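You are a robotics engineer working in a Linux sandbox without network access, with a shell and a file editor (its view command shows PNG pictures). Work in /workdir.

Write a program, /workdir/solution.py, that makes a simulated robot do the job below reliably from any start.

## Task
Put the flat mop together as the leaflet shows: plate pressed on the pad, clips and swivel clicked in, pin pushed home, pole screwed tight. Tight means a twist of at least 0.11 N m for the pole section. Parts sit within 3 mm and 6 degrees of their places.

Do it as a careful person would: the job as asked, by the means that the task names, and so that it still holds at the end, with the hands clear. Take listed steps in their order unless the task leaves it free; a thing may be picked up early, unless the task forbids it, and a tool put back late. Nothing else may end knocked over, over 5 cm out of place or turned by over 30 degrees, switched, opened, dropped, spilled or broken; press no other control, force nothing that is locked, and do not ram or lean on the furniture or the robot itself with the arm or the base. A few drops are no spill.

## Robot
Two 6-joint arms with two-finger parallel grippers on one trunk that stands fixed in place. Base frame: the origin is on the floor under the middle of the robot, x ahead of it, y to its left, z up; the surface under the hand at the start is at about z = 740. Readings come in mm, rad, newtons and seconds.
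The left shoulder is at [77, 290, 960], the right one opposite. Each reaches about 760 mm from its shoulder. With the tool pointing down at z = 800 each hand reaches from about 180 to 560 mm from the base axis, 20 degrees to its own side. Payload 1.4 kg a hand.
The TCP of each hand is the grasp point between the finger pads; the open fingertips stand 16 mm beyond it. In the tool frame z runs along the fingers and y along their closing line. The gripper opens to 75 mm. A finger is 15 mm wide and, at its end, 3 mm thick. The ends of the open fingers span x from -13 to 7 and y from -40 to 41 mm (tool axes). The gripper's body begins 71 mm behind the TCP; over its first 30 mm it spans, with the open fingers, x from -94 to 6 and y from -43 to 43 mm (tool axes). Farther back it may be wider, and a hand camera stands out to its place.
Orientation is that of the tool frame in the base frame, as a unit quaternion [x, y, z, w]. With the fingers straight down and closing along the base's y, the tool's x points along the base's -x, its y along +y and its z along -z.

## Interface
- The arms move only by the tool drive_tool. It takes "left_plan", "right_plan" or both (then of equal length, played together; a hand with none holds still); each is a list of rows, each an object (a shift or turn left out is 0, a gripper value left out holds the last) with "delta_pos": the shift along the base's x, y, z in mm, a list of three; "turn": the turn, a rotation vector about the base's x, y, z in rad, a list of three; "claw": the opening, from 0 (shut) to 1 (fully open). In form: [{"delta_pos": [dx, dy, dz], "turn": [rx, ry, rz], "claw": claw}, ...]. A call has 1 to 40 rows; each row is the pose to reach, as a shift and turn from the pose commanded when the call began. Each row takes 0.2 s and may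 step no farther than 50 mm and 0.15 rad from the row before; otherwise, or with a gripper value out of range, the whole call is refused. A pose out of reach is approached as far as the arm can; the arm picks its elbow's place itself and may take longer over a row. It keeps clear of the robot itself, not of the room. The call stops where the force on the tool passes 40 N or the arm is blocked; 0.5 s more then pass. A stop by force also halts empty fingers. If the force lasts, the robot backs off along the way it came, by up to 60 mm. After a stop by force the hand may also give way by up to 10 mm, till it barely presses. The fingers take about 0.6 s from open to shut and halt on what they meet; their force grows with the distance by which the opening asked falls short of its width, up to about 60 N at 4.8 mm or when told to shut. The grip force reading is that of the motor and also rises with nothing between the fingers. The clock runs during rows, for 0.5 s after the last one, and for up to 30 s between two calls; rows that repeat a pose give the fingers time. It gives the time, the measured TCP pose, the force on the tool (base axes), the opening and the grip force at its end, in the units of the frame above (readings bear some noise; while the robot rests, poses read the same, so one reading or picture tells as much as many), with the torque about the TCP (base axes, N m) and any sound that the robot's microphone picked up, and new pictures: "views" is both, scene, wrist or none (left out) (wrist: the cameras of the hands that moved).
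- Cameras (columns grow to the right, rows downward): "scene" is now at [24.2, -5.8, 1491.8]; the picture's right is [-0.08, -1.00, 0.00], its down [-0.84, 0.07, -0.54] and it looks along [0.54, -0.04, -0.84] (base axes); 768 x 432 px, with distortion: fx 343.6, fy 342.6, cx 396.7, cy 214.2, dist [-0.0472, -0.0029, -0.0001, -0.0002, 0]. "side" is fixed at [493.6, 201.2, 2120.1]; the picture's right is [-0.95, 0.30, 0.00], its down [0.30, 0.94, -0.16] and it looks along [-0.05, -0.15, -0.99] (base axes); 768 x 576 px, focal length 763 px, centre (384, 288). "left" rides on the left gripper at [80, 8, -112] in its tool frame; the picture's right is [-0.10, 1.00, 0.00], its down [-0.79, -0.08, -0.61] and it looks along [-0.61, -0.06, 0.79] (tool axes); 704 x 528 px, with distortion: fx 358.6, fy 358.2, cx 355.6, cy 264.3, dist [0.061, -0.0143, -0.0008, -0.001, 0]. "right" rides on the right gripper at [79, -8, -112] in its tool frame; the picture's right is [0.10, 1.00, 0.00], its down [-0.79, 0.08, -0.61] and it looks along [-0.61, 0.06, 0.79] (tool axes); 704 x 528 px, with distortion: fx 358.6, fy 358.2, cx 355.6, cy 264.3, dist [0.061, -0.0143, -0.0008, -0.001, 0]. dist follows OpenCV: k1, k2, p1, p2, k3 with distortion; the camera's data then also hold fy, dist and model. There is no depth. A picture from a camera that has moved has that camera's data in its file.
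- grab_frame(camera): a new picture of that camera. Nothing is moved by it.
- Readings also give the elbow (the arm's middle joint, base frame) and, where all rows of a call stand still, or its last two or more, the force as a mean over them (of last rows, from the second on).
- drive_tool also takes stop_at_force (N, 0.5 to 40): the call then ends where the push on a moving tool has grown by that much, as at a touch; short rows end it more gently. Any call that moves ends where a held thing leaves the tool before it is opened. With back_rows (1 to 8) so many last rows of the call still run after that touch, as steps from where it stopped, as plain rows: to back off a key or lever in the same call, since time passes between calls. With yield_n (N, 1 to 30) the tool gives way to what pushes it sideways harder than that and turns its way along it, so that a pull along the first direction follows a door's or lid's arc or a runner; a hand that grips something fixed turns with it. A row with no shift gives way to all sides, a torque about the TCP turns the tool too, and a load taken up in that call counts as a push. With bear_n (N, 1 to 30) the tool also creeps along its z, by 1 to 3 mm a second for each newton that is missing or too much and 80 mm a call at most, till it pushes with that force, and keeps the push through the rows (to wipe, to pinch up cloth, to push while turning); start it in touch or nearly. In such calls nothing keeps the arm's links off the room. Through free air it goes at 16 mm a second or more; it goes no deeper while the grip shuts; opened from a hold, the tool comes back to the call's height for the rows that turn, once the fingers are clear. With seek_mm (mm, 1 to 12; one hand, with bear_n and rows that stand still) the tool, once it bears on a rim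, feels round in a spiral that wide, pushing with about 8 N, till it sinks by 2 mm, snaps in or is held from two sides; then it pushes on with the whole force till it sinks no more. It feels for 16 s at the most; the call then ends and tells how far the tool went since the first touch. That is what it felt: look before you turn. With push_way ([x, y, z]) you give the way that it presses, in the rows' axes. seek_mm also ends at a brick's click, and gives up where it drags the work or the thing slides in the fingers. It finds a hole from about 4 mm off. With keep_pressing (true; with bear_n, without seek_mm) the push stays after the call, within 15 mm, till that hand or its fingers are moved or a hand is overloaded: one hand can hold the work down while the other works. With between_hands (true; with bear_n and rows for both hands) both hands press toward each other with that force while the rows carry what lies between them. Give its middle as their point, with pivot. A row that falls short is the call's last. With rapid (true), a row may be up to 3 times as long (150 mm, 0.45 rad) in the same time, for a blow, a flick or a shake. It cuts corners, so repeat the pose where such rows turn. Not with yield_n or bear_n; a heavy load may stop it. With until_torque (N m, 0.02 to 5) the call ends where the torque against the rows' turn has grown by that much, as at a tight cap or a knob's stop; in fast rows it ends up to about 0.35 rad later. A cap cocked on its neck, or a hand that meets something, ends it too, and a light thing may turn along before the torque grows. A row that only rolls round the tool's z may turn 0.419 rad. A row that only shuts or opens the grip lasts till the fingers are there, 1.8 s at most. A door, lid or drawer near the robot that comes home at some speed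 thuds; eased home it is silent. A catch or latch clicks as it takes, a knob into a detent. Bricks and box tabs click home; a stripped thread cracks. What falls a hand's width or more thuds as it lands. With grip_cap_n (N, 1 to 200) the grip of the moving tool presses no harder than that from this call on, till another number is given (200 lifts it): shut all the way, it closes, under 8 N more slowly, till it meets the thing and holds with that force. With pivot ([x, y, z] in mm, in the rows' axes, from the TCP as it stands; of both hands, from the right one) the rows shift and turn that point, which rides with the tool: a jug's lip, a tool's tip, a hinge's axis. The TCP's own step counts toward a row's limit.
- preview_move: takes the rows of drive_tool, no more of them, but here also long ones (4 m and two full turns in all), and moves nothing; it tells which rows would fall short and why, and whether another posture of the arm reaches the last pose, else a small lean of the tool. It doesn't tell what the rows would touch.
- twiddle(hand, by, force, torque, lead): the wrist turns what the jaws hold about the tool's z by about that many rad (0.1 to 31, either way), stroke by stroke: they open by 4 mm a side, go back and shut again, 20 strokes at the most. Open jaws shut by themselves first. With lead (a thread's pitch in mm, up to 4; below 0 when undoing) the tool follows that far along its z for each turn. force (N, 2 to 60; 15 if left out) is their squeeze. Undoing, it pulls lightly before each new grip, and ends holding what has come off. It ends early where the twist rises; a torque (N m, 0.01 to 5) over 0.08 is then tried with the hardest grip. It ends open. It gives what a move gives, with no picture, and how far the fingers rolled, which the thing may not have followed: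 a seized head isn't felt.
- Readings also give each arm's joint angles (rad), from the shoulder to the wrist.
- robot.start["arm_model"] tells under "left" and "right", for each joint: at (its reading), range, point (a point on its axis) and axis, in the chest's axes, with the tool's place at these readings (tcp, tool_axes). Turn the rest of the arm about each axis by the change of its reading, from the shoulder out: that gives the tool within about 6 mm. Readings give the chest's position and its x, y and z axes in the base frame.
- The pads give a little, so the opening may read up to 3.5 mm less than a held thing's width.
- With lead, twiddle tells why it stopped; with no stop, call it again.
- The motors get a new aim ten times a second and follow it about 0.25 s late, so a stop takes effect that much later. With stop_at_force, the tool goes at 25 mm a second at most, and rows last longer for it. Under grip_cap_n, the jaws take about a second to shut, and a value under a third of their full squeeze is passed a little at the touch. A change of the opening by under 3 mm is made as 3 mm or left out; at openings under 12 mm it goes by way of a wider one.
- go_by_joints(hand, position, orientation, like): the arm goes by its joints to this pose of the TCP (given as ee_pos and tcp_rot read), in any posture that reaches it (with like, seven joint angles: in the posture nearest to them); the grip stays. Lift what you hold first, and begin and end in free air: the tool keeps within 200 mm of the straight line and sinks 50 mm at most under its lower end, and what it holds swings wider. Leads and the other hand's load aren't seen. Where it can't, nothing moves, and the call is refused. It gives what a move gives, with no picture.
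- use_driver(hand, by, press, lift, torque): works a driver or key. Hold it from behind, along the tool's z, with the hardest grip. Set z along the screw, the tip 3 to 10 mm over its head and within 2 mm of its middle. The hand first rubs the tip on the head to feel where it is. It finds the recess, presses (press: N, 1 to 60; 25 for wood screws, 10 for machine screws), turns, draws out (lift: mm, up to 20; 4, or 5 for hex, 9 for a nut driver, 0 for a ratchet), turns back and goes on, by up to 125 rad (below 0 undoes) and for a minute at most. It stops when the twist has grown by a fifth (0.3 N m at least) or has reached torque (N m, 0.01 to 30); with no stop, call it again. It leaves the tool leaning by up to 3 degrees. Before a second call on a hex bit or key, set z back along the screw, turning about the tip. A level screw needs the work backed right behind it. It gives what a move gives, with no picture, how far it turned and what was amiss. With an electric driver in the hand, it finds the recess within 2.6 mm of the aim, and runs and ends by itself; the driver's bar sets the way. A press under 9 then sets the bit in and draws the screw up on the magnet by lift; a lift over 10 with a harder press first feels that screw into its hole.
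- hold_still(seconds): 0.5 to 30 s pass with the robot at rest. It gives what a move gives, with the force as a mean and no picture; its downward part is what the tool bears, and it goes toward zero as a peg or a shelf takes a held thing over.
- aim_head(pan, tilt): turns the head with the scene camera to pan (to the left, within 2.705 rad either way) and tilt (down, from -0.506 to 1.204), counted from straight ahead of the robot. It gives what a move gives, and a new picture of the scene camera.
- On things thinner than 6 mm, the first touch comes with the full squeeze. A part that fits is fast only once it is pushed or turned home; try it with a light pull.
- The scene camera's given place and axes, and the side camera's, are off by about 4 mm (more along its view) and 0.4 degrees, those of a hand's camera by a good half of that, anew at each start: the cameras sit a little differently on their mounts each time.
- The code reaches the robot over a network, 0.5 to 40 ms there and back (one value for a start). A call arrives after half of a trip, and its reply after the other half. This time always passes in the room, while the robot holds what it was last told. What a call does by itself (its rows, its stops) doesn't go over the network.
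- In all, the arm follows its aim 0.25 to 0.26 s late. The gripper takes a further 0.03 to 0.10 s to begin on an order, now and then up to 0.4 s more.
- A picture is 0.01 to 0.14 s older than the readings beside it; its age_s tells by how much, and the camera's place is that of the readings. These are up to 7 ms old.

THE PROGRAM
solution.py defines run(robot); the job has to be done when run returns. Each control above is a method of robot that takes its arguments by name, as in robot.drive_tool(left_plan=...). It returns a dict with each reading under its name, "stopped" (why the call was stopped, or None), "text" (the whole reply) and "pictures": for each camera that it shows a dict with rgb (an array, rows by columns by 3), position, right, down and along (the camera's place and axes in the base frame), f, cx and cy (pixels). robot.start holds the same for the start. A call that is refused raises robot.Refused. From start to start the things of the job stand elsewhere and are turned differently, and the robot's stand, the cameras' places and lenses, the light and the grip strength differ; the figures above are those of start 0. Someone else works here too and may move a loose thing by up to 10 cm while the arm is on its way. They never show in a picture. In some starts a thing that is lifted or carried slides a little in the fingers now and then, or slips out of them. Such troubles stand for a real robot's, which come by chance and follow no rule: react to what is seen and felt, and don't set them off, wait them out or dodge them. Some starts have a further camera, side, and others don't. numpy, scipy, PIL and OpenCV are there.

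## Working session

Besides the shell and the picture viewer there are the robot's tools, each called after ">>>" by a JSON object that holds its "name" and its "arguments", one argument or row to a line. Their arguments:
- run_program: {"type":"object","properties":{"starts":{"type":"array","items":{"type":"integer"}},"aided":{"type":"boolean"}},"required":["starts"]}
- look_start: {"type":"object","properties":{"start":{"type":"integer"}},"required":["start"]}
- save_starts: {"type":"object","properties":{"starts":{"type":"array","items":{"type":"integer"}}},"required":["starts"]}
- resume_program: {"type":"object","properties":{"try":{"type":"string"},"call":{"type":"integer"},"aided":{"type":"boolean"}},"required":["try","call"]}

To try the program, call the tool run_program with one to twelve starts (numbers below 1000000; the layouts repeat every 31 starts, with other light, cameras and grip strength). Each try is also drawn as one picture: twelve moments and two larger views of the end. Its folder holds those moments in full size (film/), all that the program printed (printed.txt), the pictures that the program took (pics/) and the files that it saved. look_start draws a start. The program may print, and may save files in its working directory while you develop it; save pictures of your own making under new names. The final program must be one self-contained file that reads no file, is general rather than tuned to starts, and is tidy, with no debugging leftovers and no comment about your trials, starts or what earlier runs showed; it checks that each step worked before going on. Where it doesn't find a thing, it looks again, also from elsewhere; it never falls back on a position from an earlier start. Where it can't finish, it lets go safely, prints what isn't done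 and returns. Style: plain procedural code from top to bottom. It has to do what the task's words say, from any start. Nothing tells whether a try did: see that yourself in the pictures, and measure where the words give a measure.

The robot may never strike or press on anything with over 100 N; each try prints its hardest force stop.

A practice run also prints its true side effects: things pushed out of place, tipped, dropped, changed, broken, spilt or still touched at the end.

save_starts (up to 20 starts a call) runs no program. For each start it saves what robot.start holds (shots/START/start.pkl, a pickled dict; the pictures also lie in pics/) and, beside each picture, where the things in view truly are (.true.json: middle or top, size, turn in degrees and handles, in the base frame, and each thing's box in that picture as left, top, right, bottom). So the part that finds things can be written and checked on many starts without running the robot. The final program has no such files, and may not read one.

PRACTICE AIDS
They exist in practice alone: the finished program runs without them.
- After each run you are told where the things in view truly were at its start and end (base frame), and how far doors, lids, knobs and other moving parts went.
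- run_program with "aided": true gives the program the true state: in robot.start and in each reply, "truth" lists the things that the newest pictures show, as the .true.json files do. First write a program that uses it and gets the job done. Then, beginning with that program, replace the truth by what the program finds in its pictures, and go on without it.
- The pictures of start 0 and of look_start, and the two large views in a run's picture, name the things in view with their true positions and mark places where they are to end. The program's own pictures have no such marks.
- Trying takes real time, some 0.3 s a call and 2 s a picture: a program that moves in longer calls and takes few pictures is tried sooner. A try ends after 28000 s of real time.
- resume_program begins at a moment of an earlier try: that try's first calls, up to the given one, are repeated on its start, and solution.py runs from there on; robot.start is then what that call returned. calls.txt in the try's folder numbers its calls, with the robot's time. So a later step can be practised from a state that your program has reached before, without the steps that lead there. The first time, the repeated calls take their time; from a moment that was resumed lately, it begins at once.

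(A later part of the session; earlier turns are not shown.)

```bash
cd /workdir && sed -n 1,450p src/j_steps.py
```

```text
# ---------------------------------------------------------------- putting a held part into its seat

FORK_SEAT = pose(None, (0, 0, 3.5))
SEATS = {"clip": [pose(None, (s * SLOT_AT, 0, PLATE_TOP - 7.3)) for s in (1, -1)], "fork": [FORK_SEAT],
         "socket": [shifted(FORK_SEAT, (HOLE_AT - 14) * UP)],
         "pin": [pose(spin(2, a)) @ pose(None, (0, -13, 3.5 + HOLE_AT)) for a in (0, math.pi)],
         "pole": [shifted(FORK_SEAT, (HOLE_AT + 70 - STUB) * UP)]}

# For each kind of part, in mm: how deep its seat is, how well it has to be lined up, how much may be left to go in the end,
# how far it may then be off the seat's line, and how far past the rim the pushes are aimed.
ENTRIES = {"clip": (8, 0.6, 5.5, 2.2, (9,)), "fork": (20.5, 0.6, 16.0, 2.2, (9, 22)), "socket": (26, 0.6, 3.0, 4.0, (9, 29, 34, 40)),
           "pin": (32, 0.8, 35.0, 2.3, (6,)), "pole": (26, 1.2, 17.0, 14.0, (10, 20))}
GAP, HOVER = 4.5, 32.0


def lose_mop():
    S["upset"].add("plate")
    raise Trouble("the mop isn't where it was seen")


def watch(hand, point, name, toward, distance, slope, room=22):
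    """Bring the other hand's camera to see a point where this hand works. Tells whether it could."""
    S["busy"] = {hand}
    for _ in range(2):
        q, _ = viewpoint(OTHER[hand], point, name, distance, slope=slope, room=room, toward=toward)
        if q is not None:
            travel(OTHER[hand], q, 75.0)
            S["busy"].add(OTHER[hand])
            return True
    park(OTHER[hand])
    return False


def dismiss(hand):
    """Send the hand that has looked on back to its side."""
    park(OTHER[hand])
    S["busy"].clear()


def onlooker_view(hand):
    """The other hand's view of the mop, or else the head's, brought into line with where the mop is thought to be."""
    view = dict(hand_view(OTHER[hand]) if OTHER[hand] in S["busy"] else head_view(), loose=belief(5, 1.2))
    fit([view], [body(mop_pieces(), S["at"]["plate"], belief(0.1, 0.01))], surroundings("plate", *S["seat"]), (24, 16, 10, 7, 5))
    return view


def sight_seat(hand, seat, earlier=(), strict=True):
    """Measure the held part against the mop, with the other hand's camera too if that is near. Gives the part's goal."""
    views, name = [hand_view(hand), *earlier], S["load"][hand][0]
    if OTHER[hand] in S["busy"]:
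        views.append(onlooker_view(hand))
    lying = body(mop_pieces(), S["at"]["plate"], belief((2.5, 2.5, 2), (0.4, 0.4, 0.7)))
    for again in (False, True):
        held, mop = fit([dict(view) for view in views], [held_body(hand), lying], surroundings(name, "plate", *S["seat"]), (14, 10, 7, 5, 3, 2, 2))
        if again or name == "pole" or not doubtful(held, S["at"][name], 0.45):
            break
        note_grip(hand, fit_load(hand, views)["T"])
    note('seat', name, round(held['score'], 2), round(mop['score'], 2), D(twist(inv(mop['T'] @ seat) @ held['T'], np.eye(4))), truly('plate', kind_of(name).replace('pole', 'section')))
    if strict and (mop["score"] < 0.3 or held["score"] < 0.25):
        raise Trouble(f"the {kind_of(name)} or the mop isn't where it should be")
    note_grip(hand, held["T"])
    if mop["score"] > 0.3:
        put("plate", mop["T"])
    return S["at"]["plate"] @ seat


def short_of(name, goal):
    """How far a part still has to go into its seat, and how far it is off that line."""
    off, way = goal[:3, 3] - S["at"][name][:3, 3], way_in(name, goal)
    return off @ way, np.linalg.norm(off - (off @ way) * way)


def line_up(hand, target, gap, tolerance, bias):
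    """Run up to a gap before a target, stroke after stroke, till the held part arrives in line. Gives the tool's pose and the bias."""
    name = S["load"][hand][0]
    T = tool_for(hand, shifted(target, -gap * way_in(name, target)))
    for k in range(10):
        lack = come_in(hand, T, way_in(name, target), 0, bias)
        note('stroke', k, (S['at'][name] - target)[:3, 3])
        if short_of(name, target)[1] < tolerance + 0.08 * k:
            break
        bias = bias + lack / min(k + (2.5 if bias.any() else 1.5), 3)
    return T, bias


def weave(hand, goal, force=3.5, sizes=((1.5, 3), (3, 6), (4.5, 9))):
    """Bear on what stops the held part and move it to and fro and round, wider and wider, till it sinks."""
    name, t = S["load"][hand][0], np.linspace(0, 2 * math.pi, 37)[:, None]
    way = way_in(name, goal)
    start = shifted(goal, -short_of(name, goal)[0] * way)
    across = goal[:3, 0] if name != "pin" else UP
    for a, b in sizes:
        sway = start[:3, 3] + a * np.sin(2 * t) * across + b * np.sin(3 * t) * np.cross(across, way)
        q, ok = joints_for(hand, tool_for(hand, pose(spin(2, 0.07 * np.sin(t[:, 0]) * way[2]) @ start[:3, :3], sway)), 0.0)
        if not ok.all() or short_of(name, start)[0] < -3:
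            break
        lead = give(hand, q[0], force * way) + 0.8 * FRICTION * np.sign(np.diff(q, axis=0))
        send({hand: (np.vstack([timed(hand, q[:1] + lead[0], 9.0), q[2:] + lead[1:]]), None)})
        note('weave', b, (S['at'][name] - goal)[:3, 3], S['force'][hand])


def insert(hand, seat, goal, aim=sight_seat):
    """Bring the held part into its seat without force: measure, line up before the rim, go on, and see that it went in."""
    name, bias = S["load"][hand][0], np.zeros(6)
    depth, tolerance, most_left, most_aside, pushes = ENTRIES[kind_of(name)]
    way, across = way_in(name, goal), tool(hand)[:3, 1]
    for number in range(10):
        come_in(hand, tool_for(hand, shifted(goal, -(depth + 10) * way)), way, 0, bias)
        check_grip(hand)
        if number == 1 and OTHER[hand] not in S["busy"]:
            watch(hand, goal[:3, 3] - depth * way, name, across * np.sign(across @ (0.5, SIDE[hand], 0)), (160, 220), (22, 40), 30)
        target = shifted(aim(hand, seat), np.cross(way, S["rng"].normal(0, min(1.0, 0.3 * max(0, number - 1)), 3)))
        T, bias = line_up(hand, target, depth + GAP, tolerance, bias)
        for start, end in zip((-GAP, *pushes), pushes):
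            come_in(hand, T, way, GAP + end, bias, GAP + start)
            note('went on', (S['at'][name] - target)[:3, 3])
            goal = sight_seat(hand, seat)
            if name not in ("pin", "pole") and short_of(name, goal)[0] > max(most_left, depth - end + 5.5):
                weave(hand, goal)
                goal = sight_seat(hand, seat)
            left, aside = short_of(name, goal)
            if not 1 < left < depth - 2.5:
                break
        note('insert', name, number, round(left, 1), round(aside, 1), S['force'][hand])
        if left < most_left and aside < most_aside:
            return goal
    raise Trouble(f"the {kind_of(name)} doesn't go into its place")


def bring(name, seats, short=0.0):
    """Fetch a part and carry it to before one of its seats, wherever the mop then lies. Gives the hand and the seat."""
    if name in S["upset"]:
        inspect(name)
    lay_ready(ACROSS if kind_of(name) == "clip" else END_ON, 15 if name == "pole" else 4)
    seats, depth = [T for seat in seats for T in twins(name, seat)], ENTRIES[kind_of(name)][0] + POLE_SLIDE * (name == "pole")

    def goals():
        return [shifted(T, -short * way_in(name, T)) for T in S["at"]["plate"] @ seats]

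    hand, goal = fetch(name, goals, depth + 30 - short)
    seat = seats[np.abs(np.array(goals()) - goal).sum((1, 2)).argmin()]
    for _ in range(3):
        goal = S["at"]["plate"] @ seat
        carry(hand, shifted(goal, -(depth + 20) * way_in(name, goal)))
        if name == "pole" and watch(hand, apply(goal, 35 * UP), name, SIDE[hand] * EY, (200, 260), (25, 45), 35):
            found = spot_plate(hand_view(OTHER[hand]))
        else:
            found = spot_plate(hand_view(hand))
        put(name, tool(hand) @ S["load"][hand][1])
        if found and np.linalg.norm((S["at"]["plate"] @ seat - goal)[:3, 3]) < 8:
            return hand, seat
    lose_mop()


def leave_in(hand, seat):
    """Let go of a part that now sits on the mop."""
    S["seat"][S["load"][hand][0]] = seat
    settle_mop(2, 0.5)
    let_go(hand)


def mop_views(name, point, distance, slope):
    """Views of a point (in the plate's frame) from the resting mop's two ends, brought into line with the plate."""
    lines, views = [], []
    for side in (1, -1, 0):
        toward = side * S["at"]["plate"][:3, 0] + 0.4 * EX
        view = len(views) < 2 and close_view(name, apply(S["at"]["plate"], point), distance, slope, lines, toward)
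        result = view and spot_plate(view)
        if result:
            views.append(dict(view, T=inv(result["T"]) @ view["T"]))
    if not views:
        lose_mop()
    return [dict(view, T=S["at"]["plate"] @ view["T"]) for view in views]


def look_in_seat(name, point):
    """Measure from two sides how a part sits on the mop. Gives its twist off its seat in the plate's axes, or None."""
    seat = S["seat"][name]
    views = [dict(view, loose=belief(1, 0.2)) for view in mop_views(name, apply(seat, point), (170, 230), (22, 45))]
    plate = S["at"]["plate"]
    bodies = [body([(form_of(name), np.eye(4))], plate @ seat, belief(5, 4)), body(mop_pieces(name), plate, belief(0.1, 0.02))]
    part = fit(views, bodies, surroundings("plate", *S["seat"]), (14, 10, 7, 5, 3, 2, 2))[0]
    note('in seat', name, len(views), round(part['score'], 2), round(part['count']), D(twist(inv(plate) @ part['T'], seat)), truly('plate', kind_of(name).replace('pole', 'section')))
    return twist(inv(plate) @ part["T"], seat) if part["score"] > 0.35 else None


def unseat(name, steps):
    """A part has turned out not to be in its seat: it is a loose thing again, and these steps are to be done anew."""
    del S["seat"][name]
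    S["upset"].add(name)
    S["done"] -= set(steps)
    raise Trouble(f"the {kind_of(name)} isn't in its place")


# ---------------------------------------------------------------- holding the mop down with shut fingertips

HOLD, BRACE, PULL = 30.0, 13.0, 12.0


def tips_on(R, points):
    """The tool's poses, turned like this, in which its shut fingertips touch a level top at these points."""
    return pose(R, points - R @ (1, 0, 15) + UP * (5.6 * np.abs(R[..., 2, :1]) + 2.8 * np.abs(R[..., 2, 1:2])))


def shows(hand, T, point):
    """Whether a hand's camera has a point in sight past its shut fingers, for an array of tool poses."""
    seen = (inv(T @ S["mount"][hand]) @ np.r_[point, 1])[:, :3]
    across, down = seen[:, 0] / np.maximum(seen[:, 2], 1), seen[:, 1] / np.maximum(seen[:, 2], 1)
    return (np.abs(across) < 0.75) & (np.abs(down) < 0.55) & ((down < -0.15) | (np.abs(across) > 0.25 + 0.3 * down))


def find_hold(hand, name, tips, worth, force, sweep, point):
    """The best tool pose that bears on a part at one of these points and keeps clear of the other arm's commands, or None."""
    turns = S["rng"].uniform((-math.pi, 0.25, -math.pi), (math.pi, 0.95, math.pi), (len(tips), 3)).T
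    R = spin(2, turns[0]) @ spin(1, turns[1]) @ spin(2, turns[2]) @ TOOL_DOWN
    T = tips_on(R, tips + np.einsum("nij,nj->ni", R, np.sign(R[:, 2]) * (5.6, 2.8, 0)) * (1, 1, 0))
    q, ok = joints_for(hand, T, 0.1)
    above, ok_above = joints_for(hand, shifted(T, 25 * UP), 0.05)
    T, q, above, worth = (a[ok & ok_above] for a in (T, q, above, worth))
    if not len(T):
        return None
    share = bearable(hand, q, force)
    leant = q + share[:, None] * (tip_slopes(hand, q) @ force) / STIFFNESS / 1000
    merit = share * worth + 2 * shows(hand, T, point) - 99 * ((leant < Q_LOW) | (leant > Q_HIGH)).any(1)
    for best in np.array_split(np.argsort(-merit), len(T) // 300 + 1):
        for postures, skip, least in ((q, (name,), 2), (q, ("plate",), 10), (above, (), 10), (q, (), -2)):
            best = best[clearance(hand, postures[best], 0.0, None, skip, TABLE - 5, True) > least] if len(best) else best
        for postures, theirs in itertools.product((leant, q, above), sweep):
            best = best[arm_gaps(hand, *arm_balls(hand, postures[best], hand_balls(hand, 0.0)), theirs) > 10] if len(best) else best
        if len(best):
            note('hold', name, merit[best[0]], share[best[0]], apply(inv(S['at']['plate']) @ T[best[0]], 15 * UP), np.degrees(q[best[0]]).round())
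            return T[best[0]]
    return None


def plate_hold(hand, sweep, point, force):
    """A hold on the plate's top, as near to its middle as may be."""
    tips = S["rng"].uniform((-105, -28, PLATE_TOP), (105, 28, PLATE_TOP), (60000, 3))
    tips = tips[np.abs(tips[:, 0]) > 35]
    return find_hold(hand, "plate", apply(S["at"]["plate"], tips), HOLD * (1 - np.abs(tips[:, 0]) / 175), force, sweep, point)


def pad_hold(hand, sweep):
    """A hold on the pad's border where it shows beside the plate, near the plate's middle."""
    points = S["rng"].uniform((-130, 53, PAD_TOP), (130, 54.5, PAD_TOP), (160000, 3))
    tips = apply(S["seat"]["pad"], points * (1, -1, 1) ** np.arange(len(points))[:, None])
    room = np.abs(tips[:, 1]) - 47.5
    worth = HOLD * (1 - np.abs(tips[:, 0]) / 175) + 1.5 * np.minimum(room, 9)
    some = np.flatnonzero((room > 4.5) & (np.abs(tips[:, 0]) < 90))[:40000]
    return find_hold(hand, "pad", apply(S["at"]["plate"], tips[some]), worth[some], -HOLD * UP, sweep, S["at"]["plate"][:3, 3])


def hold_down(hand, T):
    """Set the shut fingers on the mop at a hold. Gives the pose in which they touch it."""
    if T is None:
        raise Trouble("no room to hold the mop down")
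    S["busy"].update(HANDS)
    set_grip(hand, 0.0)
    travel(hand, posture(hand, shifted(T, 25 * UP)))
    bias, plate = come_in(hand, shifted(T, 6 * UP), -UP), S["at"]["plate"]
    seen = fit([hand_view(hand)], [body(mop_pieces(), plate, belief(2, 0.4))], surroundings("plate", *S["seat"]))[0]
    note('holder sees', round(seen['score'], 2), round(seen['count']), D(twist(seen['T'] @ inv(plate) @ T, T)))
    come_in(hand, seen["T"] @ inv(plate) @ T if seen["score"] > 0.5 and seen["count"] > 40 else T, -UP, 5.0, bias / 1.5)
    rest = tool(hand)
    press((hand, rest, -10 * UP))
    return rest


def lift_off(hand, rest):
    press((hand, rest, 0 * UP), ramp=6)
    get_clear(hand, [35 * UP, 20 * UP])


# ---------------------------------------------------------------- the steps of the leaflet


def prepare():
    """Find the table and the things on it, and learn the arms' errors."""
    for pan in (0.0, 0.5, -0.5):
        call("aim_head", pan=pan, tilt=1.0)
        view = head_view()
        if not pan:
            find_table(view)
        matches = survey(view, [name for name in THINGS if name not in S["at"]])
        note('survey', {name: round(m, 2) for name, m in matches.items()})
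        if "plate" in S["at"]:
            break
    else:
        hunt("plate")
    if pan:
        call("aim_head", pan=0.0, tilt=1.0)
    plate_may_have_moved(2.0, 0.5)
    for hand in HANDS:
        calibrate(hand)
    for name in PARTS:
        if name not in S["at"]:
            hunt(name)


def clear_off(name, room):
    """Move the small parts aside that lie on the plate or the pad or right beside it."""
    for part in SMALL_PARTS:
        points = apply(inv(S["at"][name]), apply(S["at"][part], form_of(part)["core"]))
        if (np.abs(points[:, :2]) < np.add(corners_of(name).max(0)[:2], room)).all(1).any():
            move_aside(part)


def pad_views(hand, pad):
    """Views of the held plate over the pad, from both sides of the end that the other hand can get at."""
    end, views = pad[:3, 0] * np.sign(pad[1, 0] * SIDE[OTHER[hand]]), []
    for side in (-0.8, 0.8):
        if watch(hand, pad[:3, 3] + 125 * end + 15 * UP, "plate", side * EX - end, (220, 300), (35, 55), 30) or (side > 0 and not views):
            views.append(dict(onlooker_view(hand), loose=belief(4, 0.6)))
    return views


def fit_pad(hand, views, lying):
    """Fit the held plate and the pad that lies under it."""
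    pad = body([(FORMS["pad"], np.eye(4))], lying, belief((4, 4, 1.5), (0.3, 0.3, 1.5)))
    plate, pad = fit([dict(view) for view in views], [held_body(hand), pad], surroundings("plate", "pad"), (16, 12, 9, 7, 5, 3, 2, 2))
    note('pad', len(views), round(plate['score'], 2), round(pad['score'], 2), round(pad['count']), D(twist(plate['T'], nearest_twin('plate', shifted(pad['T'], 9 * UP), plate['T']))), truly('pad', 'plate'))
    return plate, pad


def sight_pad(hand, views):
    """Measure the held plate against the pad under it. Gives the plate's goal."""
    plate, pad = fit_pad(hand, views, S["at"]["pad"])
    if plate["score"] < 0.35 or pad["score"] < 0.3:
        raise Trouble("the plate or the pad isn't where it should be")
    note_grip(hand, plate["T"])
    put("pad", pad["T"])
    return nearest_twin("plate", shifted(pad["T"], PAD_TOP * UP), plate["T"])


def pad_hangs_on(hand, views, lying):
    """Tell whether the pad has come up with the plate or still lies where it did."""
    if fit_pad(hand, views, lying)[1]["score"] > 0.4:
        return False
    bodies = [held_body(hand), body([(FRINGE, np.eye(4))], S["at"]["pad"], belief((4, 4, 1), (0.5, 0.5, 1.5)))]
    fringe = fit([dict(view) for view in views], bodies, surroundings("plate", "pad"), (14, 10, 7, 7, 7))[1]
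    note('hangs', round(fringe['score'], 2), round(fringe['count']), D(twist(fringe['T'], S['at']['pad'])))
    if fringe["score"] < 0.15:
        unseat("pad", ())
    return True


def land_plate(hand, goal, onlooker):
    """Line the plate up over the pad, as a camera that has stood still sees it, and bring it down till it just touches."""
    bias, still = np.zeros(6), onlooker.get("hand") == OTHER[hand] and OTHER[hand] in S["busy"]
    for gap in (9.0, GAP, GAP, GAP, GAP, GAP):
        T, bias = line_up(hand, goal, gap, 0.55 if gap == GAP else 1.2, bias)
        check_grip(hand)
        prior = belief((3, 3, 0.5), (0.15, 0.15, 0.3))
        seen = still and fit_one(dict(hand_view(OTHER[hand]), T=onlooker["T"]), FORMS["plate"], S["at"]["plate"], prior, surroundings("plate"))
        note('landing', gap, seen and (round(seen['score'], 2), D(twist(seen['T'], S['at']['plate'])), D(twist(seen['T'], goal))), truly('pad', 'plate'))
        if seen and seen["score"] > 0.6:
            note_grip(hand, seen["T"])
        elif doubtful(fit_load(hand, [hand_view(hand)]), S["at"]["plate"], 0.3):
            check_load(hand)
        left, aside = short_of("plate", goal)
        if gap == GAP and aside < 0.9 and left < GAP + 2:
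            break
    come_in(hand, T, -UP, left + 1, bias, 0)
    note('went on', left, (S['at']['plate'] - goal)[:3, 3])


def press_plate(hand, force, helped):
    """Press the held plate on the pad, if need be with the other hand's fingertips as well, and lift it again."""
    T, S["seat"]["pad"] = tool(hand), pose(None, -PAD_TOP * UP)
    hold = plate_hold(OTHER[hand], [leaning(hand, T, -f * UP) for f in (0, force)], T[:3, 3], -HOLD * UP) if helped else None
    if hold is None:
        press((hand, T, -force * UP), ramp=6)
    else:
        press((hand, T, -10 * UP), ramp=6)
        rest = hold_down(OTHER[hand], hold)
        press((hand, T, -force * UP), (OTHER[hand], rest, -HOLD * UP), ramp=6)
        lift_off(OTHER[hand], rest)
        dismiss(hand)
    press((hand, T, 0 * UP), ramp=8)
    slide(hand, shifted(T, 20 * UP), free=False)


def stick_pad(hand, goal):
    """Set the held plate on the pad and press it, till the pad comes up with it."""
    carry(hand, shifted(goal, HOVER * UP))
    for number, force in enumerate((28, 32, 36, 36, None)):
        come_in(hand, tool_for(hand, shifted(goal, HOVER * UP)), -UP)
        check_load(hand)
        views = pad_views(hand, goal)
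        views.insert(0, hand_view(hand))
        if "pad" in S["seat"]:
            if pad_hangs_on(hand, views, shifted(goal, -PAD_TOP * UP)):
                return dismiss(hand)
            del S["seat"]["pad"]
            put("pad", shifted(goal, -PAD_TOP * UP))
        if force:
            goal = sight_pad(hand, views)
            land_plate(hand, goal, views[-1])
            press_plate(hand, force, number > 0)
    raise Trouble("the pad doesn't stick to the plate")


def measure_pad():
    """Measure by its fringe how the pad lies under the resting plate. Tells whether it lies as it should."""
    views = mop_views("pad", S["seat"]["pad"][:3, 3] / 2, (280, 330), (62, 88))
    plate = S["at"]["plate"]
    T, prior = plate @ level(S["seat"]["pad"], -PAD_TOP), belief((8, 8, 0.2), (0.05, 0.05, 3), plate[:3, :3])
    starts = [T] + [nudged(T, d) for d in S["rng"].multivariate_normal(np.zeros(6), np.linalg.inv(prior), 8)]
    fits = [fit(views, [body([(FRINGE, np.eye(4))], T, prior, start)], surroundings("pad"), (20, 14, 10, 7, 7, 7))[0] for start in starts]
    best = max(fits, key=lambda result: result["count"])
    S["seat"]["pad"] = nearest_twin("pad", inv(plate) @ best["T"], np.eye(4))
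    put("plate", plate)
    note('fringe', len(views), round(best['score'], 2), round(best['count']), D(twist(S['seat']['pad'], np.eye(4))), truly('pad', 'plate'))
    if best["score"] < 0.15:
        unseat("pad", ())
    return np.linalg.norm(S["seat"]["pad"][:2, 3]) < 2.7 and abs(heading(S["seat"]["pad"])) < 0.07


def plate_goals():
    return twins("plate", shifted(level(S["at"]["pad"], TABLE), PAD_TOP * UP))


def take_plate():
    """Pick the plate up; if it has fallen on the pad, the pad may come along. Gives the hand and the plate's goal."""
    if "pad" not in S["seat"]:
        clear_off("plate", 8)
        clear_off("pad", 12)
    if "plate" in S["upset"]:
        inspect("plate")
    if plate_height() == TABLE and not glance("pad"):
        inspect("plate")
        if S["at"]["plate"][2, 3] > TABLE + 5:
            put("pad", S["at"]["plate"] @ pose(None, -PAD_TOP * UP))
        else:
            inspect("pad")
    if plate_height() > TABLE:
        S["seat"].setdefault("pad", inv(S["at"]["plate"]) @ S["at"]["pad"])
        measure_pad()
        if not plate_lies_flat():
            lay_ready(ACROSS, 4)
    return fetch("plate", plate_goals)


def pull_sweep(hand, T):
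    """The commands that a hand may get while it pulls the plate up by its side, at this tool pose."""
    twists = [np.cross(side * S["at"]["plate"][:3, 1], PULL * UP) for side in (-0.055, 0.055)]
    return [posture(hand, T), posture(hand, shifted(T, 25 * UP))] + [leaning(hand, T, PULL * UP, twist_) for twist_ in twists]
```

```bash
cd /workdir && sed -n 451,900p src/j_steps.py
```

```text
def peel_plate():
    """Pull the plate off the pad, which the other hand holds down. Gives the hand and the plate's goal."""
    grasps, here, onward = GRASPS["plate"], pick_costs("plate")[0], goal_costs("plate", plate_goals(), STANDOFF)
    costs = [(cost + S["rng"].random(), hand, k) for hand in HANDS for k, cost in enumerate(here[hand] + onward[hand][0])
             if np.isfinite(cost) and grasps["width"][k] < 45]
    for _, hand, grasp in sorted(costs)[:8]:
        if pad_hold(OTHER[hand], pull_sweep(hand, S["at"]["plate"] @ grasps["T"][grasp])) is not None:
            break
    else:
        lay_ready(END_ON, 1)
        raise Trouble("no room to pull the plate off the pad")
    if not take_hold(hand, "plate", grasp):
        lose_mop()
    check_load(hand)
    T, plate = tool(hand), S["at"]["plate"]
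    goal = nearest_twin("plate", plate_goals()[0], plate)
    rest = hold_down(OTHER[hand], pad_hold(OTHER[hand], pull_sweep(hand, T)))
    arm = apply(inv(plate) @ rest, 15 * UP)[1] * plate[:3, 1] / 1000
    for force in range(0, 25, 3):
        press((hand, T, force * UP, np.cross(arm, force * UP)), (OTHER[hand], rest, -min(HOLD, 10 + 1.5 * force) * UP))
        note('pull', force, S['force'][hand], S['force'][OTHER[hand]], D(twist(tool(hand), T)), S['sounds'][-2:], truly('pad', 'plate'))
        if tool(hand)[2, 3] > T[2, 3] + 7:
            break
    press((hand, shifted(T, np.clip(tool(hand)[2, 3] - T[2, 3], 0, 20) * UP), 0 * UP), ramp=8)
    lift_off(OTHER[hand], rest)
    dismiss(hand)
    return hand, goal


def lay_plate():
    """Press the plate on the pad and lay the two down; if they are then askew, pull them apart and do it again."""
    hand, goal = take_plate()
    for _ in range(4):
        stick_pad(hand, goal)
        lay_ready(ACROSS, 4)
        if measure_pad():
            return
        hand, goal = peel_plate()
    raise Trouble("the plate doesn't sit right on the pad")


def bench_cost(places, bench):
    """How awkward it is for the next steps to have the mop lie at these places."""
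    turn = wrap(np.arctan2(places[:, 1, 0], places[:, 0, 0]) - heading(bench), math.pi)
    return (np.linalg.norm((places[:, :2, 3] - bench[:2, 3]) / (50, 55), axis=1) ** 2 + (turn / (0.13 if bench is END_ON else 0.3)) ** 2
            + 0.6 * mop_room_cost(places, ("plate", "pad")))


def lay_ready(bench, slack):
    """Set the mop down as near to a pose as there is room for, unless it lies well enough."""
    places = np.array([pose(spin(2, a + half) @ bench[:3, :3], bench[:3, 3] + (x, y, 0)) for x in range(-45, 136, 15)
                       for y in range(-140, 101, 20) for a in (-0.3, -0.15, 0, 0.15, 0.3, 0.6) for half in (0, math.pi)])
    for _ in range(3):
        cost, hand = bench_cost(places, bench), holder_of("plate")
        if hand is None:
            inspect("plate")
            well = plate_lies_flat() and bench_cost(S["at"]["plate"][None], bench)[0] <= cost.min() + slack
            if well or not any(wanted.any() for wanted in pick_costs("plate")[1].values()):
                return
            hand, _ = fetch("plate", lambda: twins("plate", places[cost.argmin()]))
        cost += 0.2 * np.abs(wrap(np.arctan2(places[:, 1, 0], places[:, 0, 0]) - heading(S["at"]["plate"])))
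        T = tool_for(hand, places)
        for poses in (T, shifted(T, 25 * UP), shifted(T, -STANDOFF * T[:, :3, 2])):
            cost[~joints_for(hand, poses, 0.07)[1]] = np.inf
        note('bench', places[cost.argmin()][:3, 3], np.degrees(heading(places[cost.argmin()])), cost.min())
        set_down(hand, places[cost.argmin()] if np.isfinite(cost.min()) else level(S["at"]["plate"], plate_height()))


def clicked():
    heard = re.findall("snap|click|pop", " ".join(S["sounds"]))
    return bool(heard) and heard[-1] != "pop"


def push_till_click(hand):
    """Push down harder and harder, and at last rocking, till there is a click. Tells whether there was."""
    T = tool(hand)
    for force, rock in ((6, 0), (11, 0), (15, 0), (19, 0), (24, 0), (29, 0), (29, 0.2), (29, -0.2), (34, 0)):
        if not clicked():
            press((hand, T, -force * UP, rock * T[:3, 1]))
            note('press', force, S['force'][hand], S['sounds'])
    press((hand, T, -2 * UP), ramp=6)
    return clicked()


def click_in(name):
    """Push a clip or the fork into its seat till it clicks. A clip that won't is pressed on its top with the fingertips."""
    taken = [seat[:3, 3] for seat in S["seat"].values()]
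    hand, seat = bring(name, [T for T in SEATS[kind_of(name)] if all(np.linalg.norm(T[:3, 3] - p) > 1 for p in taken)])
    S["sounds"].clear()
    insert(hand, seat, S["at"]["plate"] @ seat)
    dismiss(hand)
    if not push_till_click(hand) and name == "fork":
        raise Trouble("the fork doesn't click")
    leave_in(hand, seat)
    if not clicked() and name != "fork":
        set_grip(hand, 0.0)
        come_in(hand, tips_on(tool(hand)[:3, :3], apply(S["at"][name], 23 * UP)), -UP, 4.0)
        push_till_click(hand)
        slide(hand, shifted(tool(hand), 35 * UP), free=False)
    if not clicked():
        unseat(name, ())


def socket_sits():
    off = look_in_seat("socket", 45 * UP)
    return off is not None and np.linalg.norm(off[:3] + np.cross(off[3:], 55 * UP)) < 5.5 and np.linalg.norm(off[3:5]) < 0.15


def check_socket():
    if not socket_sits():
        unseat("socket", ("socket set in the fork",))


def set_socket():
    """Stand the socket in the fork, unless it has slipped into it already."""
    before = S["at"]["socket"]
    if "socket" in S["upset"] and np.linalg.norm((before - S["at"]["plate"])[:2, 3]) < 60:
        S["seat"]["socket"] = SEATS["socket"][0]
        put("plate", S["at"]["plate"])
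        if socket_sits():
            return S["upset"].discard("socket")
        del S["seat"]["socket"]
        put("socket", before)
    hand, seat = bring("socket", SEATS["socket"])
    insert(hand, seat, S["at"]["plate"] @ seat)
    dismiss(hand)
    leave_in(hand, seat)
    check_socket()


def refit_load(hand, views, angles, slides):
    """Fit a held part that may have turned between the fingers and slid along its own axis. Tells how well it is met."""
    name, tips, fits = S["load"][hand][0], apply(tool(hand), 7 * UP), []
    for angle, slid in itertools.product(angles, slides):
        T = turned(shifted(S["at"][name], -slid * S["at"][name][:3, 2]), math.radians(angle) * tool(hand)[:3, 1], tips)
        prior = about(tips - T[:3, 3], belief((1.5, 1.5, 1.5 + 0.2 * max(slides)), 5, T[:3, :3]))
        result = fit([dict(view) for view in views], [body([(form_of(name), np.eye(4))], T, prior)], surroundings(name),
                     (20, 14, 10, 7, 5, 3, 2, 2))[0]
        fits.append(dict(result, merit=result["evidence"] - result["count"] * (0.003 * abs(angle) + 0.0015 * slid)))
    best = max(fits, key=lambda result: result["merit"])
    note('refit', name, len(views), round(best['score'], 2), round(best['count']), D(twist(best['T'], S['at'][name])), truly('section', 'pin'))
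    if best["score"] > 0.4:
        note_grip(hand, best["T"])
    return best["score"]


def sight_pin(hand, seat):
    """Measure the held pin against the mop, with the other hand's camera from the side."""
    goal = sight_seat(hand, seat)
    across = S["at"]["plate"][:3, 0]
    if watch(hand, apply(S["at"]["pin"], 20 * EY), "pin", across * np.sign(across @ (0.5, SIDE[hand], 0)), (150, 210), (15, 40), 30):
        refit_load(hand, [hand_view(hand), dict(onlooker_view(hand), loose=belief(1.5, 0.4))], range(-12, 13, 6), (0,))
        goal = sight_seat(hand, seat)
    return goal


def pin_seat():
    """The pin's seat on the side where it sticks, and how far it is from home."""
    seat = min(SEATS["pin"], key=lambda T: np.linalg.norm((T - S["seat"]["pin"])[:3, 3]))
    return seat, -(inv(seat) @ S["seat"]["pin"])[1, 3]


def measure_pin():
    off = look_in_seat("pin", -12 * EY)
    if off is None or np.linalg.norm(np.cross(off[:3], EY)) > 6:
        unseat("pin", ())
    S["seat"]["pin"] = shifted(S["seat"]["pin"], off[1] * EY)
    put("plate", S["at"]["plate"])
    return pin_seat()[1]


def grasp_in_seat(name, opening):
    """Take hold of a part that sticks in the mop. Gives the hand."""
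    costs = goal_costs(name, [S["at"][name]], 10)
    hand = min(HANDS, key=lambda hand: costs[hand][0].min())
    local = S["seat"][name] @ GRASPS[name]["T"][costs[hand][0].argmin()]
    if not np.isfinite(costs[hand][0].min()) or not approach(hand, "plate", local, opening):
        raise Trouble(f"the {name} can't be taken where it sticks")
    set_grip(hand, 0.0)
    return hand


def lean_on_pin(hand, seat, rest, force, ramp):
    """Push the held pin while the other hand bears down and against it. Tells whether it is worth pushing harder."""
    goal = S["at"]["plate"] @ seat
    way = goal[:3, 1]
    pressed = press((hand, tool_for(hand, shifted(goal, -short_of("pin", goal)[0] * way)), force * way),
                    (OTHER[hand], rest, -min(HOLD, 10 + 1.5 * force) * UP - min(BRACE, 0.7 * force) * way), ramp=ramp)
    left, aside = short_of("pin", sight_seat(hand, seat, strict=False))
    note('press', force, S['force'][hand], S['force'][OTHER[hand]])
    return pressed and left > 15 and aside < 4


def push_pin(hand, seat):
    """Put the held pin into its hole and push it about halfway in. Gives the pose of the hand that holds the mop meanwhile."""
    goal = sight_pin(hand, seat)
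    way = goal[:3, 1]
    sweep = [leaning(hand, tool_for(hand, shifted(goal, -left * way)), force * way) for left, force in ((60, 0), (30, 0), (14, 0), (22, 20))]
    rest = hold_down(OTHER[hand], plate_hold(OTHER[hand], sweep, goal[:3, 3] - 5 * way, -HOLD * UP - BRACE * way))
    for number in range(4):
        if short_of("pin", goal)[0] > 31 or number:
            goal = insert(hand, seat, goal)
        if number:
            lean_on_pin(hand, seat, rest, 7, 8)
            weave(hand, goal, 7.0, ((2, 2), (3.5, 3.5)))
        for force in range(7 if number else 5, 25, 2):
            if not lean_on_pin(hand, seat, rest, force, 4):
                break
        lean_on_pin(hand, seat, rest, 1, 8)
        goal = S["at"]["plate"] @ seat
        if short_of("pin", goal)[0] < 28.5:
            break
    return rest


def start_pin():
    """Get the pin so far in that the fingers can span its head and the fork. Once it sticks it is left there, come what may."""
    if "pin" in S["seat"]:
        hand, seat = grasp_in_seat("pin", 38.0), pin_seat()[0]
        del S["seat"]["pin"]
        S["load"][hand], S["width"][hand] = ("pin", inv(tool(hand)) @ S["at"]["pin"]), 16
    else:
        hand, seat = bring("pin", SEATS["pin"], 12)
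    try:
        rest = push_pin(hand, seat)
    finally:
        left, aside = short_of("pin", S["at"]["plate"] @ seat)
        if left < 28.5 and aside < 6:
            S["seat"]["pin"], S["load"][hand] = seat @ pose(None, (0, -left, 0)), None
    if S["load"][hand]:
        slide(hand, shifted(tool(hand), -15 * S["at"]["pin"][:3, 1]), free=False)
        raise Trouble("the pin doesn't go in")
    let_go(hand)
    lift_off(OTHER[hand], rest)
    settle_mop(2, 0.5)
    dismiss(hand)


def squeeze_pose(seat, left):
    """A hand and a tool pose (in the plate's frame) whose fingers close on the pin's head and the fork's far cheek.

    For the last part of the way they keep beside the hole, where the pin's tip comes out.
    """
    way, choices = (S["at"]["plate"] @ seat)[:3, 1], []
    for hand, slant, flip in itertools.product(HANDS, np.radians(np.r_[-56:-15:4, 16:57:4]), (0, math.pi)):
        R = spin(1, slant) @ spin(2, flip) @ TOOL_DOWN
        local = pose(seat[:3, :3] @ R, apply(seat, (0, (5 - left) / 2, 0) - R @ (1, 0, 21.3 if left < 18 else 11)))
        T = S["at"]["plate"] @ local
        q, ok = joints_for(hand, np.array([T, shifted(T, -STANDOFF * T[:3, 2]), shifted(T, left / 2 * way)]), 0.05)
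        if ok.all() and min(clearance(hand, q[:2], min(75, 58 + left), alone=True).min(),
                            clearance(hand, q[2], 47.0, skip=("pin", "fork"), alone=True)[0]) > 0.5:
            margin = np.minimum(q[0] - Q_LOW, Q_HIGH - q[0])
            choices.append((2 * np.exp(-margin / 0.15).sum() + 4 * abs(abs(slant) - 0.65) + 0.5 * S["rng"].random(), hand, local))
    if not choices:
        lay_ready(END_ON, 1)
        raise Trouble("no room to push the pin home")
    return min(choices, key=lambda choice: choice[0])[1:]


def squeeze_pin():
    """Push the pin on by closing the fingers on its head and the fork. Gives how wide they then stand."""
    seat, left = pin_seat()
    hand, local = squeeze_pose(seat, left)
    if not approach(hand, "plate", local, min(75, 58 + left)):
        lose_mop()
    for cap in (14, 22, 30, 42):
        set_grip(hand, 0.0, grip_cap_n=cap)
        note('cap', cap, S['opening'][hand], S['sounds'])
    width = S["opening"][hand]
    if width > 44:
        S["seat"]["pin"] = shifted(S["seat"]["pin"], seat[:3, 1] * (left - max(0, width - 46.8)))
    set_grip(hand, min(75, max(62, width + 12)), grip_cap_n=200)
    slide(hand, shifted(tool(hand), -STANDOFF * tool(hand)[:3, 2]))
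    settle_mop(6, 1)
    return width


def push_pin_home():
    width = 75.0
    for _ in range(7):
        left = measure_pin() if "pin" in S["seat"] else np.inf
        if left < 3 and 44 < width < 47.8:
            return
        if left > 24:
            start_pin()
        else:
            width = squeeze_pin()
    raise Trouble("the pin isn't home")


def sight_pole(hand, seat):
    """Measure the pole's end against the socket, with the other hand's camera from two sides."""
    goal, views = S["at"]["plate"] @ seat, []
    gap = short_of("pole", goal)[0]
    for side, toward in enumerate((SIDE[hand] * EY, EX)):
        if watch(hand, apply(goal, (17 + gap / 2) * UP), "pole", toward, (115 + gap, 165 + gap), (20, 35), 35) or (side and not views):
            views.append(dict(onlooker_view(hand), loose=belief(1.5, 0.4)))
    if refit_load(hand, views, range(-16, 17, 4), (0, 17, 34, 51)) < 0.5:
        raise Trouble("the pole doesn't sit well in the fingers")
    return sight_seat(hand, seat, [dict(view, loose=belief(5, 1.2)) for view in views[:len(views) - (OTHER[hand] in S["busy"])]])


def start_pole():
    """Stand the pole in the socket, on its thread; the hand keeps hold of it."""
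    hand, seat = bring("pole", SEATS["pole"])
    goal = insert(hand, seat, sight_pole(hand, seat), sight_pole)
    S["seat"]["pole"], S["load"][hand], S["screwing"] = shifted(seat, short_of("pole", goal)[0] * UP), None, hand
    dismiss(hand)


def arc(hand, T, point, angle):
    """The postures in which the tool goes round a point by an angle, as far as it can."""
    q, ok = joints_for(hand, orbit(T, point, np.linspace(0, angle, math.ceil(abs(angle) / 0.06) + 1)), 0.06)
    return q[:np.cumprod(ok).sum()]


def swing(hand, path, force):
    rows = led(hand, path) + [give(hand, q, force) for q in path]
    send({hand: (np.vstack([timed(hand, rows[:1], 20.0), rows[1:], rows[-1]]), None)}, force.any())


def mop_from_above(T):
    """Where the head's camera has the mop, starting from a pose."""
    return fit([head_view()], [body(mop_pieces("pole"), T, belief((8, 8, 3), (0.5, 0.5, 5)))], surroundings("plate", *S["seat"]), (5, 5, 5, 4, 3, 2, 2))[0]["T"]


def grasp_pole():
    """Take hold of the pole where it stands in the socket. Gives the hand."""
    inspect("plate")
    costs = goal_costs("pole", [S["at"]["pole"]], 10)
    hand = min(HANDS, key=lambda hand: costs[hand][0].min())
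    if not np.isfinite(costs[hand][0].min()) or not approach(hand, "pole", GRASPS["pole"]["T"][costs[hand][0].argmin()], 52.0):
        raise Trouble("the pole can't be taken where it stands")
    set_grip(hand, 0.0)
    return hand


def screw_pole():
    """Turn the pole stroke by stroke, a little at a time, till the twist rises or the mop turns along."""
    hand = S.pop("screwing", None) or grasp_pole()
    T, point = tool(hand), apply(S["at"]["plate"], SEATS["pole"][0][:3, 3])
    T = shifted(T, (point - apply(T, 7 * UP)) * (1, 1, 0))
    seen, twists = mop_from_above(S["at"]["plate"]), [0.0, 0.0]
    for stroke in range(16):
        path = arc(hand, T, point, 2.3)
        if len(path) < 10:
            raise Trouble("no room to turn the pole")
        for k in range(1, len(path), 3):
            swing(hand, path[k:k + 3], -3 * UP)
            twists.append(S["torque"][hand][2])
            note('turn', stroke, k, twists[-1], S['force'][hand], round(tool(hand)[2, 3], 1), S['sounds'][-1:])
            tight = np.mean(twists[-3:]) > TIGHT
            if tight:
                break
        press((hand, tool(hand), 0 * UP))
        set_grip(hand, 52.0)
        now = mop_from_above(seen)
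        moved, seen = twist(now, seen) * (1, 1, 0, 0, 0, 1), now
        note('stroke', stroke, D(moved), truly('section', 'socket', 'plate'))
        put("plate", nudged(S["at"]["plate"], moved))
        if tight or moved[5] < -0.1:
            break
        T, point = shifted(T, moved[:3]), point + moved[:3]
        swing(hand, arc(hand, T, point, 2.3)[::-2], 0 * UP)
        come_in(hand, T, T[:3, 2])
        set_grip(hand, 0.0)
        if not 16 < S["opening"][hand] < 31:
            raise Trouble("the fingers have missed the pole")
    else:
        raise Trouble("the pole doesn't get tight")
    slide(hand, shifted(tool(hand), -60 * tool(hand)[:3, 2]))
    S["seat"]["pole"] = shifted(S["seat"]["pole"], UP * (SEATS["pole"][0] - S["seat"]["pole"])[2, 3])
    settle_mop(5, 2)
    if check_pole() > 2.5:
        raise Trouble("the pole isn't screwed home")


def check_pole():
    """See that the pole stands in the socket. Gives how far it is from home."""
    off = look_in_seat("pole", 35 * UP)
    if off is None:
        unseat("pole", ("pole stood in the socket",))
    S["seat"]["pole"] = shifted(S["seat"]["pole"], off[2] * UP)
    put("plate", S["at"]["plate"])
    return (S["seat"]["pole"] - SEATS["pole"][0])[2, 3]


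TIGHT = 0.16
STEPS = {"things found": prepare, "plate pressed on the pad": lay_plate, "first clip clicked in": lambda: click_in("clip1"),
         "second clip clicked in": lambda: click_in("clip2"), "fork clicked in": lambda: click_in("fork"),
         "socket set in the fork": set_socket, "pin pushed home": push_pin_home, "pole stood in the socket": start_pole,
         "pole screwed tight": screw_pole}


def withdraw():
    """Get both hands out of the work, with nothing left in them, and park them."""
    S["busy"].clear()
    S.pop("screwing", None)
    for hand in sorted(HANDS, key=lambda hand: S["load"][hand] is not None):
        back_off(hand)
    for hand in HANDS:
        park(hand)


def recover():
    withdraw()
    if "things found" in S["done"]:
        look_round(0.35)
    if S["seat"] and "plate" in S["upset"]:
        inspect("plate")
    if "socket" in S["seat"] and "pin" not in S["seat"]:
        check_socket()
    if "pole" in S["seat"]:
        check_pole()


def run(robot):
    begin(robot)
    clear_the_view()
    failures, troubled = dict.fromkeys(STEPS, 0), False
    for _ in range(50):
        step = next((step for step in STEPS if step not in S["done"]), None)
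        if step is None or failures[step] >= 8:
            break
        try:
            if troubled:
                recover()
            troubled = False
            note('STEP', step)
            STEPS[step]()
            S["done"].add(step)
            S["busy"].clear()
        except Trouble as trouble:
            note('TROUBLE', trouble)
            failures[step] += 1
            troubled = True
    try:
        withdraw()
    except Trouble as trouble:
        print("The hands could not be taken clear:", trouble)
    missing = [step for step in STEPS if step not in S["done"]]
    print("Not done: " + ", ".join(missing) if missing else "The mop is put together.")
```

```bash
cd /workdir && cat src/i_handle.py; cat src/m1.py src/r1.py src/r2.py b.sh mk.sh
```

```text
# ---------------------------------------------------------------- taking, carrying and setting down


def about(offset, prior):
    """A belief about a point at this offset from a thing's origin, as a belief about the thing."""
    lever = np.eye(6)
    lever[:3, 3:] = -skew(offset)
    return lever.T @ prior @ lever


def grip_prior(hand, name):
    """How surely a held thing sits where it is thought to: it turns about the fingertips."""
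    return about((apply(tool(hand), 7 * UP) - S["at"][name][:3, 3]) * (name != "plate"),
                 belief((1.5, 0.7, 1.5), (3, 3, 3) if name in ("socket", "pole") else (1.2, 3, 1.2), tool(hand)[:3, :3]))


def held_body(hand):
    name = S["load"][hand][0]
    return body(mop_pieces() if name == "plate" else [(form_of(name), np.eye(4))], S["at"][name], grip_prior(hand, name))


def note_grip(hand, T):
    S["load"][hand] = (S["load"][hand][0], inv(tool(hand)) @ T)
    put(S["load"][hand][0], T)


def holds(hand):
    return -5 < S["opening"][hand] - S["width"][hand] < 2.5


def check_grip(hand):
    if not holds(hand):
        raise Trouble(f"the {hand} hand doesn't hold the {kind_of(S['load'][hand][0])}")


def fit_load(hand, views):
    """Fit a held part; if it doesn't sit as it did, also from where it may have slid or turned to."""
    name, held = S["load"][hand][0], held_body(hand)
    others = surroundings(name, *(S["seat"] if name == "plate" else ()))
    result = fit([dict(view) for view in views], [held], others, (14, 10, 7, 5, 3, 2, 2))[0]
    if doubtful(result, held["T"], 0.55):
        starts = [shifted(held["T"], -slid * UP) for slid in (-6, 5, 10, 16)]
        starts += [nudged(held["T"], d) for d in S["rng"].multivariate_normal(np.zeros(6), 8 * np.linalg.inv(held["prior"]), 8)]
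        for start in starts:
            again = fit([dict(view) for view in views], [dict(held, prior=held["prior"] / 16, start=start)], others, (20, 14, 10, 7, 5, 3, 2, 2))[0]
            result = again if again["evidence"] > result["evidence"] + 0.1 * again["count"] + 1 else result
    note('load', name, round(result['score'], 2), round(result['count']), D(twist(inv(tool(hand)) @ result['T'], S['load'][hand][1])))
    return result


def doubtful(result, expected, least):
    d = twist(result["T"], expected)
    return result["score"] < least or np.linalg.norm(d[:3]) > 3 or np.linalg.norm(d[3:]) > 0.05


def check_load(hand):
    """See how a part sits in the fingers. Of the pole, the hand's own camera sees only the bare tube."""
    check_grip(hand)
    if S["load"][hand][0] != "pole":
        result = fit_load(hand, [hand_view(hand)])
        if result["score"] < 0.3:
            raise Trouble(f"the {kind_of(S['load'][hand][0])} doesn't sit well in the fingers")
        note_grip(hand, result["T"])


def approach(hand, name, G, opening):
    """Bring the open fingers to a pose on a thing, looking at it on the way. Tells whether it lay as it had seemed to."""
    T, bias = S["at"][name] @ G, np.zeros(6)
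    travel(hand, posture(hand, shifted(T, -STANDOFF * T[:3, 2])), opening)
    for standoff in (0.0,) if name == "pole" else (16.0, 0.0):
        result = spot(hand_view(hand), name)
        d = twist(result["T"] @ G, T) if result else np.full(6, np.inf)
        if np.linalg.norm(d[:3]) > 14 or np.linalg.norm(d[3:]) > 0.2:
            S["seen"].discard(name)
            slide(hand, shifted(T, -STANDOFF * T[:3, 2]))
            return False
        put(name, result["T"])
        T = result["T"] @ G
        lowest = apply(T, [(x, y * (opening - SPARE) / 2, 15) for x in (-4.6, 6.6) for y in (-1, 1)])[:, 2].min()
        T = shifted(T, UP * max(0, floor_under(name, result["T"]) + 2.5 - lowest))
        bias += come_in(hand, shifted(T, -standoff * T[:3, 2]), T[:3, 2], 0, bias) / (1.3 if standoff else 2.0)
    if miss(hand, T) > 2.0:
        come_in(hand, T, T[:3, 2], 0, bias)
    note('at grasp', D(twist(tool(hand), T)))
    return True


def take_hold(hand, name, grasp):
    """Take hold of a part. Tells whether it lay as it had seemed to."""
    G, width = (GRASPS[kind_of(name)][key][grasp] for key in ("T", "width"))
    if not approach(hand, name, G, open_for(width)):
        return False
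    set_grip(hand, 0.0)
    held = inv(tool(hand)) @ S["at"][name]
    held[1, 3] -= (held @ G)[1, 3]
    S["load"][hand], S["width"][hand] = (name, held), width
    S["seen"].discard(name)
    check_grip(hand)
    return True


def take(hand, name, grasp):
    """Pick a part up. Tells whether it lay as it had seemed to."""
    if not take_hold(hand, name, grasp):
        return False
    slide(hand, shifted(tool(hand), UP * (36 + POLE_SLIDE if name == "pole" else 22)), free=False)
    check_load(hand)
    return True


def tool_for(hand, place):
    return place @ inv(S["load"][hand][1])


def carry(hand, place):
    """Bring the held part to a place in the air, and see whether it still sits in the fingers as it did."""
    for _ in range(2):
        travel(hand, posture(hand, tool_for(hand, place)))
        check_load(hand)
        if miss(hand, tool_for(hand, place)) < 10:
            break


def let_go(hand):
    """Open the fingers without dragging the part and back the hand off."""
    load, S["load"][hand] = S["load"][hand], None
    if load and load[0] == "plate":
        settle_mop(5, 2)
    set_grip(hand, min(75.0, S["opening"][hand] + 18))
    get_clear(hand, [-STANDOFF * tool(hand)[:3, 2], -25 * tool(hand)[:3, 2], 30 * UP])


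def set_down(hand, place):
    name = S["load"][hand][0]
    carry(hand, shifted(place, 22 * UP))
    come_in(hand, tool_for(hand, place), -UP, 3.0)
    note('set down', name, D(twist(S['at'][name], place)))
    let_go(hand)
    put(name, resting(name, place[:3, :3], apply(S["at"][name], middle_of(name))) if name != "plate" else S["at"][name])
    S["seen"].add(name)
    if not spot(hand_view(hand), name):
        S["upset"].add(name)
        S["seen"].discard(name)


def fetch(name, goals, depth=STANDOFF):
    """Take a part so that it can go to one of its goals, setting it down to take it anew if need be."""
    for _ in range(8):
        if name not in S["seen"]:
            inspect(name)
        hand, grasp, place, last = plan(name, goals(), depth)
        note('plan', name, hand, 'final' if last else 'relay', GRASPS[kind_of(name)]['width'][grasp], 'tilts', np.degrees([tool_tilts(name, S['at'][name])[grasp], tool_tilts(name, place)[grasp]]), place[:3, 3])
        if take(hand, name, grasp):
            if last:
                return hand, place
            set_down(hand, place)
    raise Trouble(f"no good grasp on the {kind_of(name)}")


def move_aside(name):
    inspect(name)
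    here, good = pick_costs(name)
    cost, hand, grasp, place = cheapest(here, by_relay(name, {}, [np.eye(3)], good))
    if not np.isfinite(cost):
        cost, hand, grasp, place = cheapest(here, by_relay(name, {}, rests_of(name), good))
    if not np.isfinite(cost) or not take(hand, name, grasp):
        raise Trouble(f"the {kind_of(name)} can't be moved aside")
    set_down(hand, place)


def put_away(hand):
    """Lay down what a hand holds at a free place: the pole on its side, other things turned as they are."""
    name, T = S["load"][hand][0], S["at"][S["load"][hand][0]]
    R = T[:3, :3]
    if name == "pole":
        up = unit(np.cross(T[:3, 2], tool(hand)[:3, 1]))
        R = frame(-up * np.sign(up @ tool(hand)[:3, 2]), T[:3, 2]).T @ R
    if name == "plate":
        places = plate_places(heading(T) + np.array([-0.3, 0, 0.3]), lambda points: np.linalg.norm(points - T[:3, 3], axis=1) / 100)[0]
    else:
        places = [resting(name, spin(2, a) @ R, point) for point, _ in free_spots(name) for a in sorted(np.arange(-3, 3.2, 0.4), key=abs)]
    for place in places:
        q, ok = joints_for(hand, tool_for(hand, shifted(place, np.outer((2, 30), UP))), 0.1)
        if (ok.all() and clearance(hand, q, open_for(S["width"][hand]), skip=(name,), alone=True).min() > 0
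                and clearance(hand, q, 0.0, S["load"][hand], floor=TABLE - 30, alone=True).min() > 8
                and table_margin(apply(place, corners_of(name))).min() > (40 if name == "pole" else 0)):
            travel(hand, q[1])
            break
    else:
        place = resting(name, T[:3, :3], apply(T, middle_of(name)))
    if straight(hand, tool(hand), tool_for(hand, place), 4.0) is not None:
        slide(hand, tool_for(hand, place), 4.0, free=False)
    let_go(hand)


def get_clear(hand, shifts):
    """Make the first of these shifts that the arm can make."""
    for shift in shifts:
        if straight(hand, tool(hand), shifted(tool(hand), shift), 10.0) is not None:
            return slide(hand, shifted(tool(hand), shift), free=False)


def back_off(hand):
    """Get a hand out of the work after a trouble; what it has lost or can't use is left to be found anew."""
    if parked(hand):
        return
    press((hand, tool(hand), 0 * UP), ramp=8)
    inward = unit((arm_base(hand) - tool(hand)[:3, 3]) * (1, 1, 0))
    if S["load"][hand]:
        name = S["load"][hand][0]
        S["upset"].add(name)
        if holds(hand):
            get_clear(hand, [32 * UP, 20 * UP, 28 * UP + 15 * inward, 28 * UP - 15 * inward])
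            put_away(hand)
        S["load"][hand] = None
        if name == "plate":
            settle_mop(30, 10)
        else:
            put(name, resting(name, rest_like(name, S["at"][name]), apply(S["at"][name], middle_of(name))))
    set_grip(hand, min(75.0, S["opening"][hand] + 18 * (S["opening"][hand] > 3)), grip_cap_n=200)
    get_clear(hand, [40 * unit(way) for way in (-tool(hand)[:3, 2], UP, UP + inward, UP - inward, inward, -inward)])


_run = run


def run(robot):
    start_dog(); robot = Spy(robot)
    try:
        _run(robot)
    finally:
        finish()


_run = run


def run(robot):
    start_dog(); robot = Spy(robot)
    def first():
        S['done'] = {'things found'}
        for k in list(STEPS)[2:]: del STEPS[k]
        recover()
    globals().update(begin=resume_state, clear_the_view=first)
    try:
        _run(robot)
    finally:
        finish()


def run(robot):
    start_dog(); robot = Spy(robot)
    try:
        resume_state(robot)
        measure_pad()
        globals().update(dismiss=lambda hand: None)
        hand, goal = peel_plate()
        note('after', truly('pad', 'plate'))
        h = OTHER[hand]
        slide(h, shifted(tool(h), 10 * UP), free=False); note('after', truly('pad', 'plate'))
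        # does the plate stick again at a light touch?
        T = tool(hand)
        for f in (0, 3, 8):
            come_in(hand, tool_for(hand, goal), -UP, 1.0)
            T = tool(hand)
            press((hand, T, -f * UP)); note('touch', f, S['force'][hand], truly('pad', 'plate'))
            press((hand, T, 0 * UP), ramp=8)
            slide(hand, shifted(T, 14 * UP), free=False); note('up', truly('pad', 'plate'))
    finally:
        finish()
#!/bin/bash
cd /workdir; ./mk.sh a_kin b_shapes b_parts c_plan d_vision e_robot f_see g_find h_grasp i_handle j_steps x_dog x_log "$@"; python3 -m py_compile solution.py && python3 -m pyflakes solution.py 2>/dev/null | head
#!/bin/bash
cd /workdir; cat $(for f in "$@"; do echo src/$f.py; done) > solution.py
```

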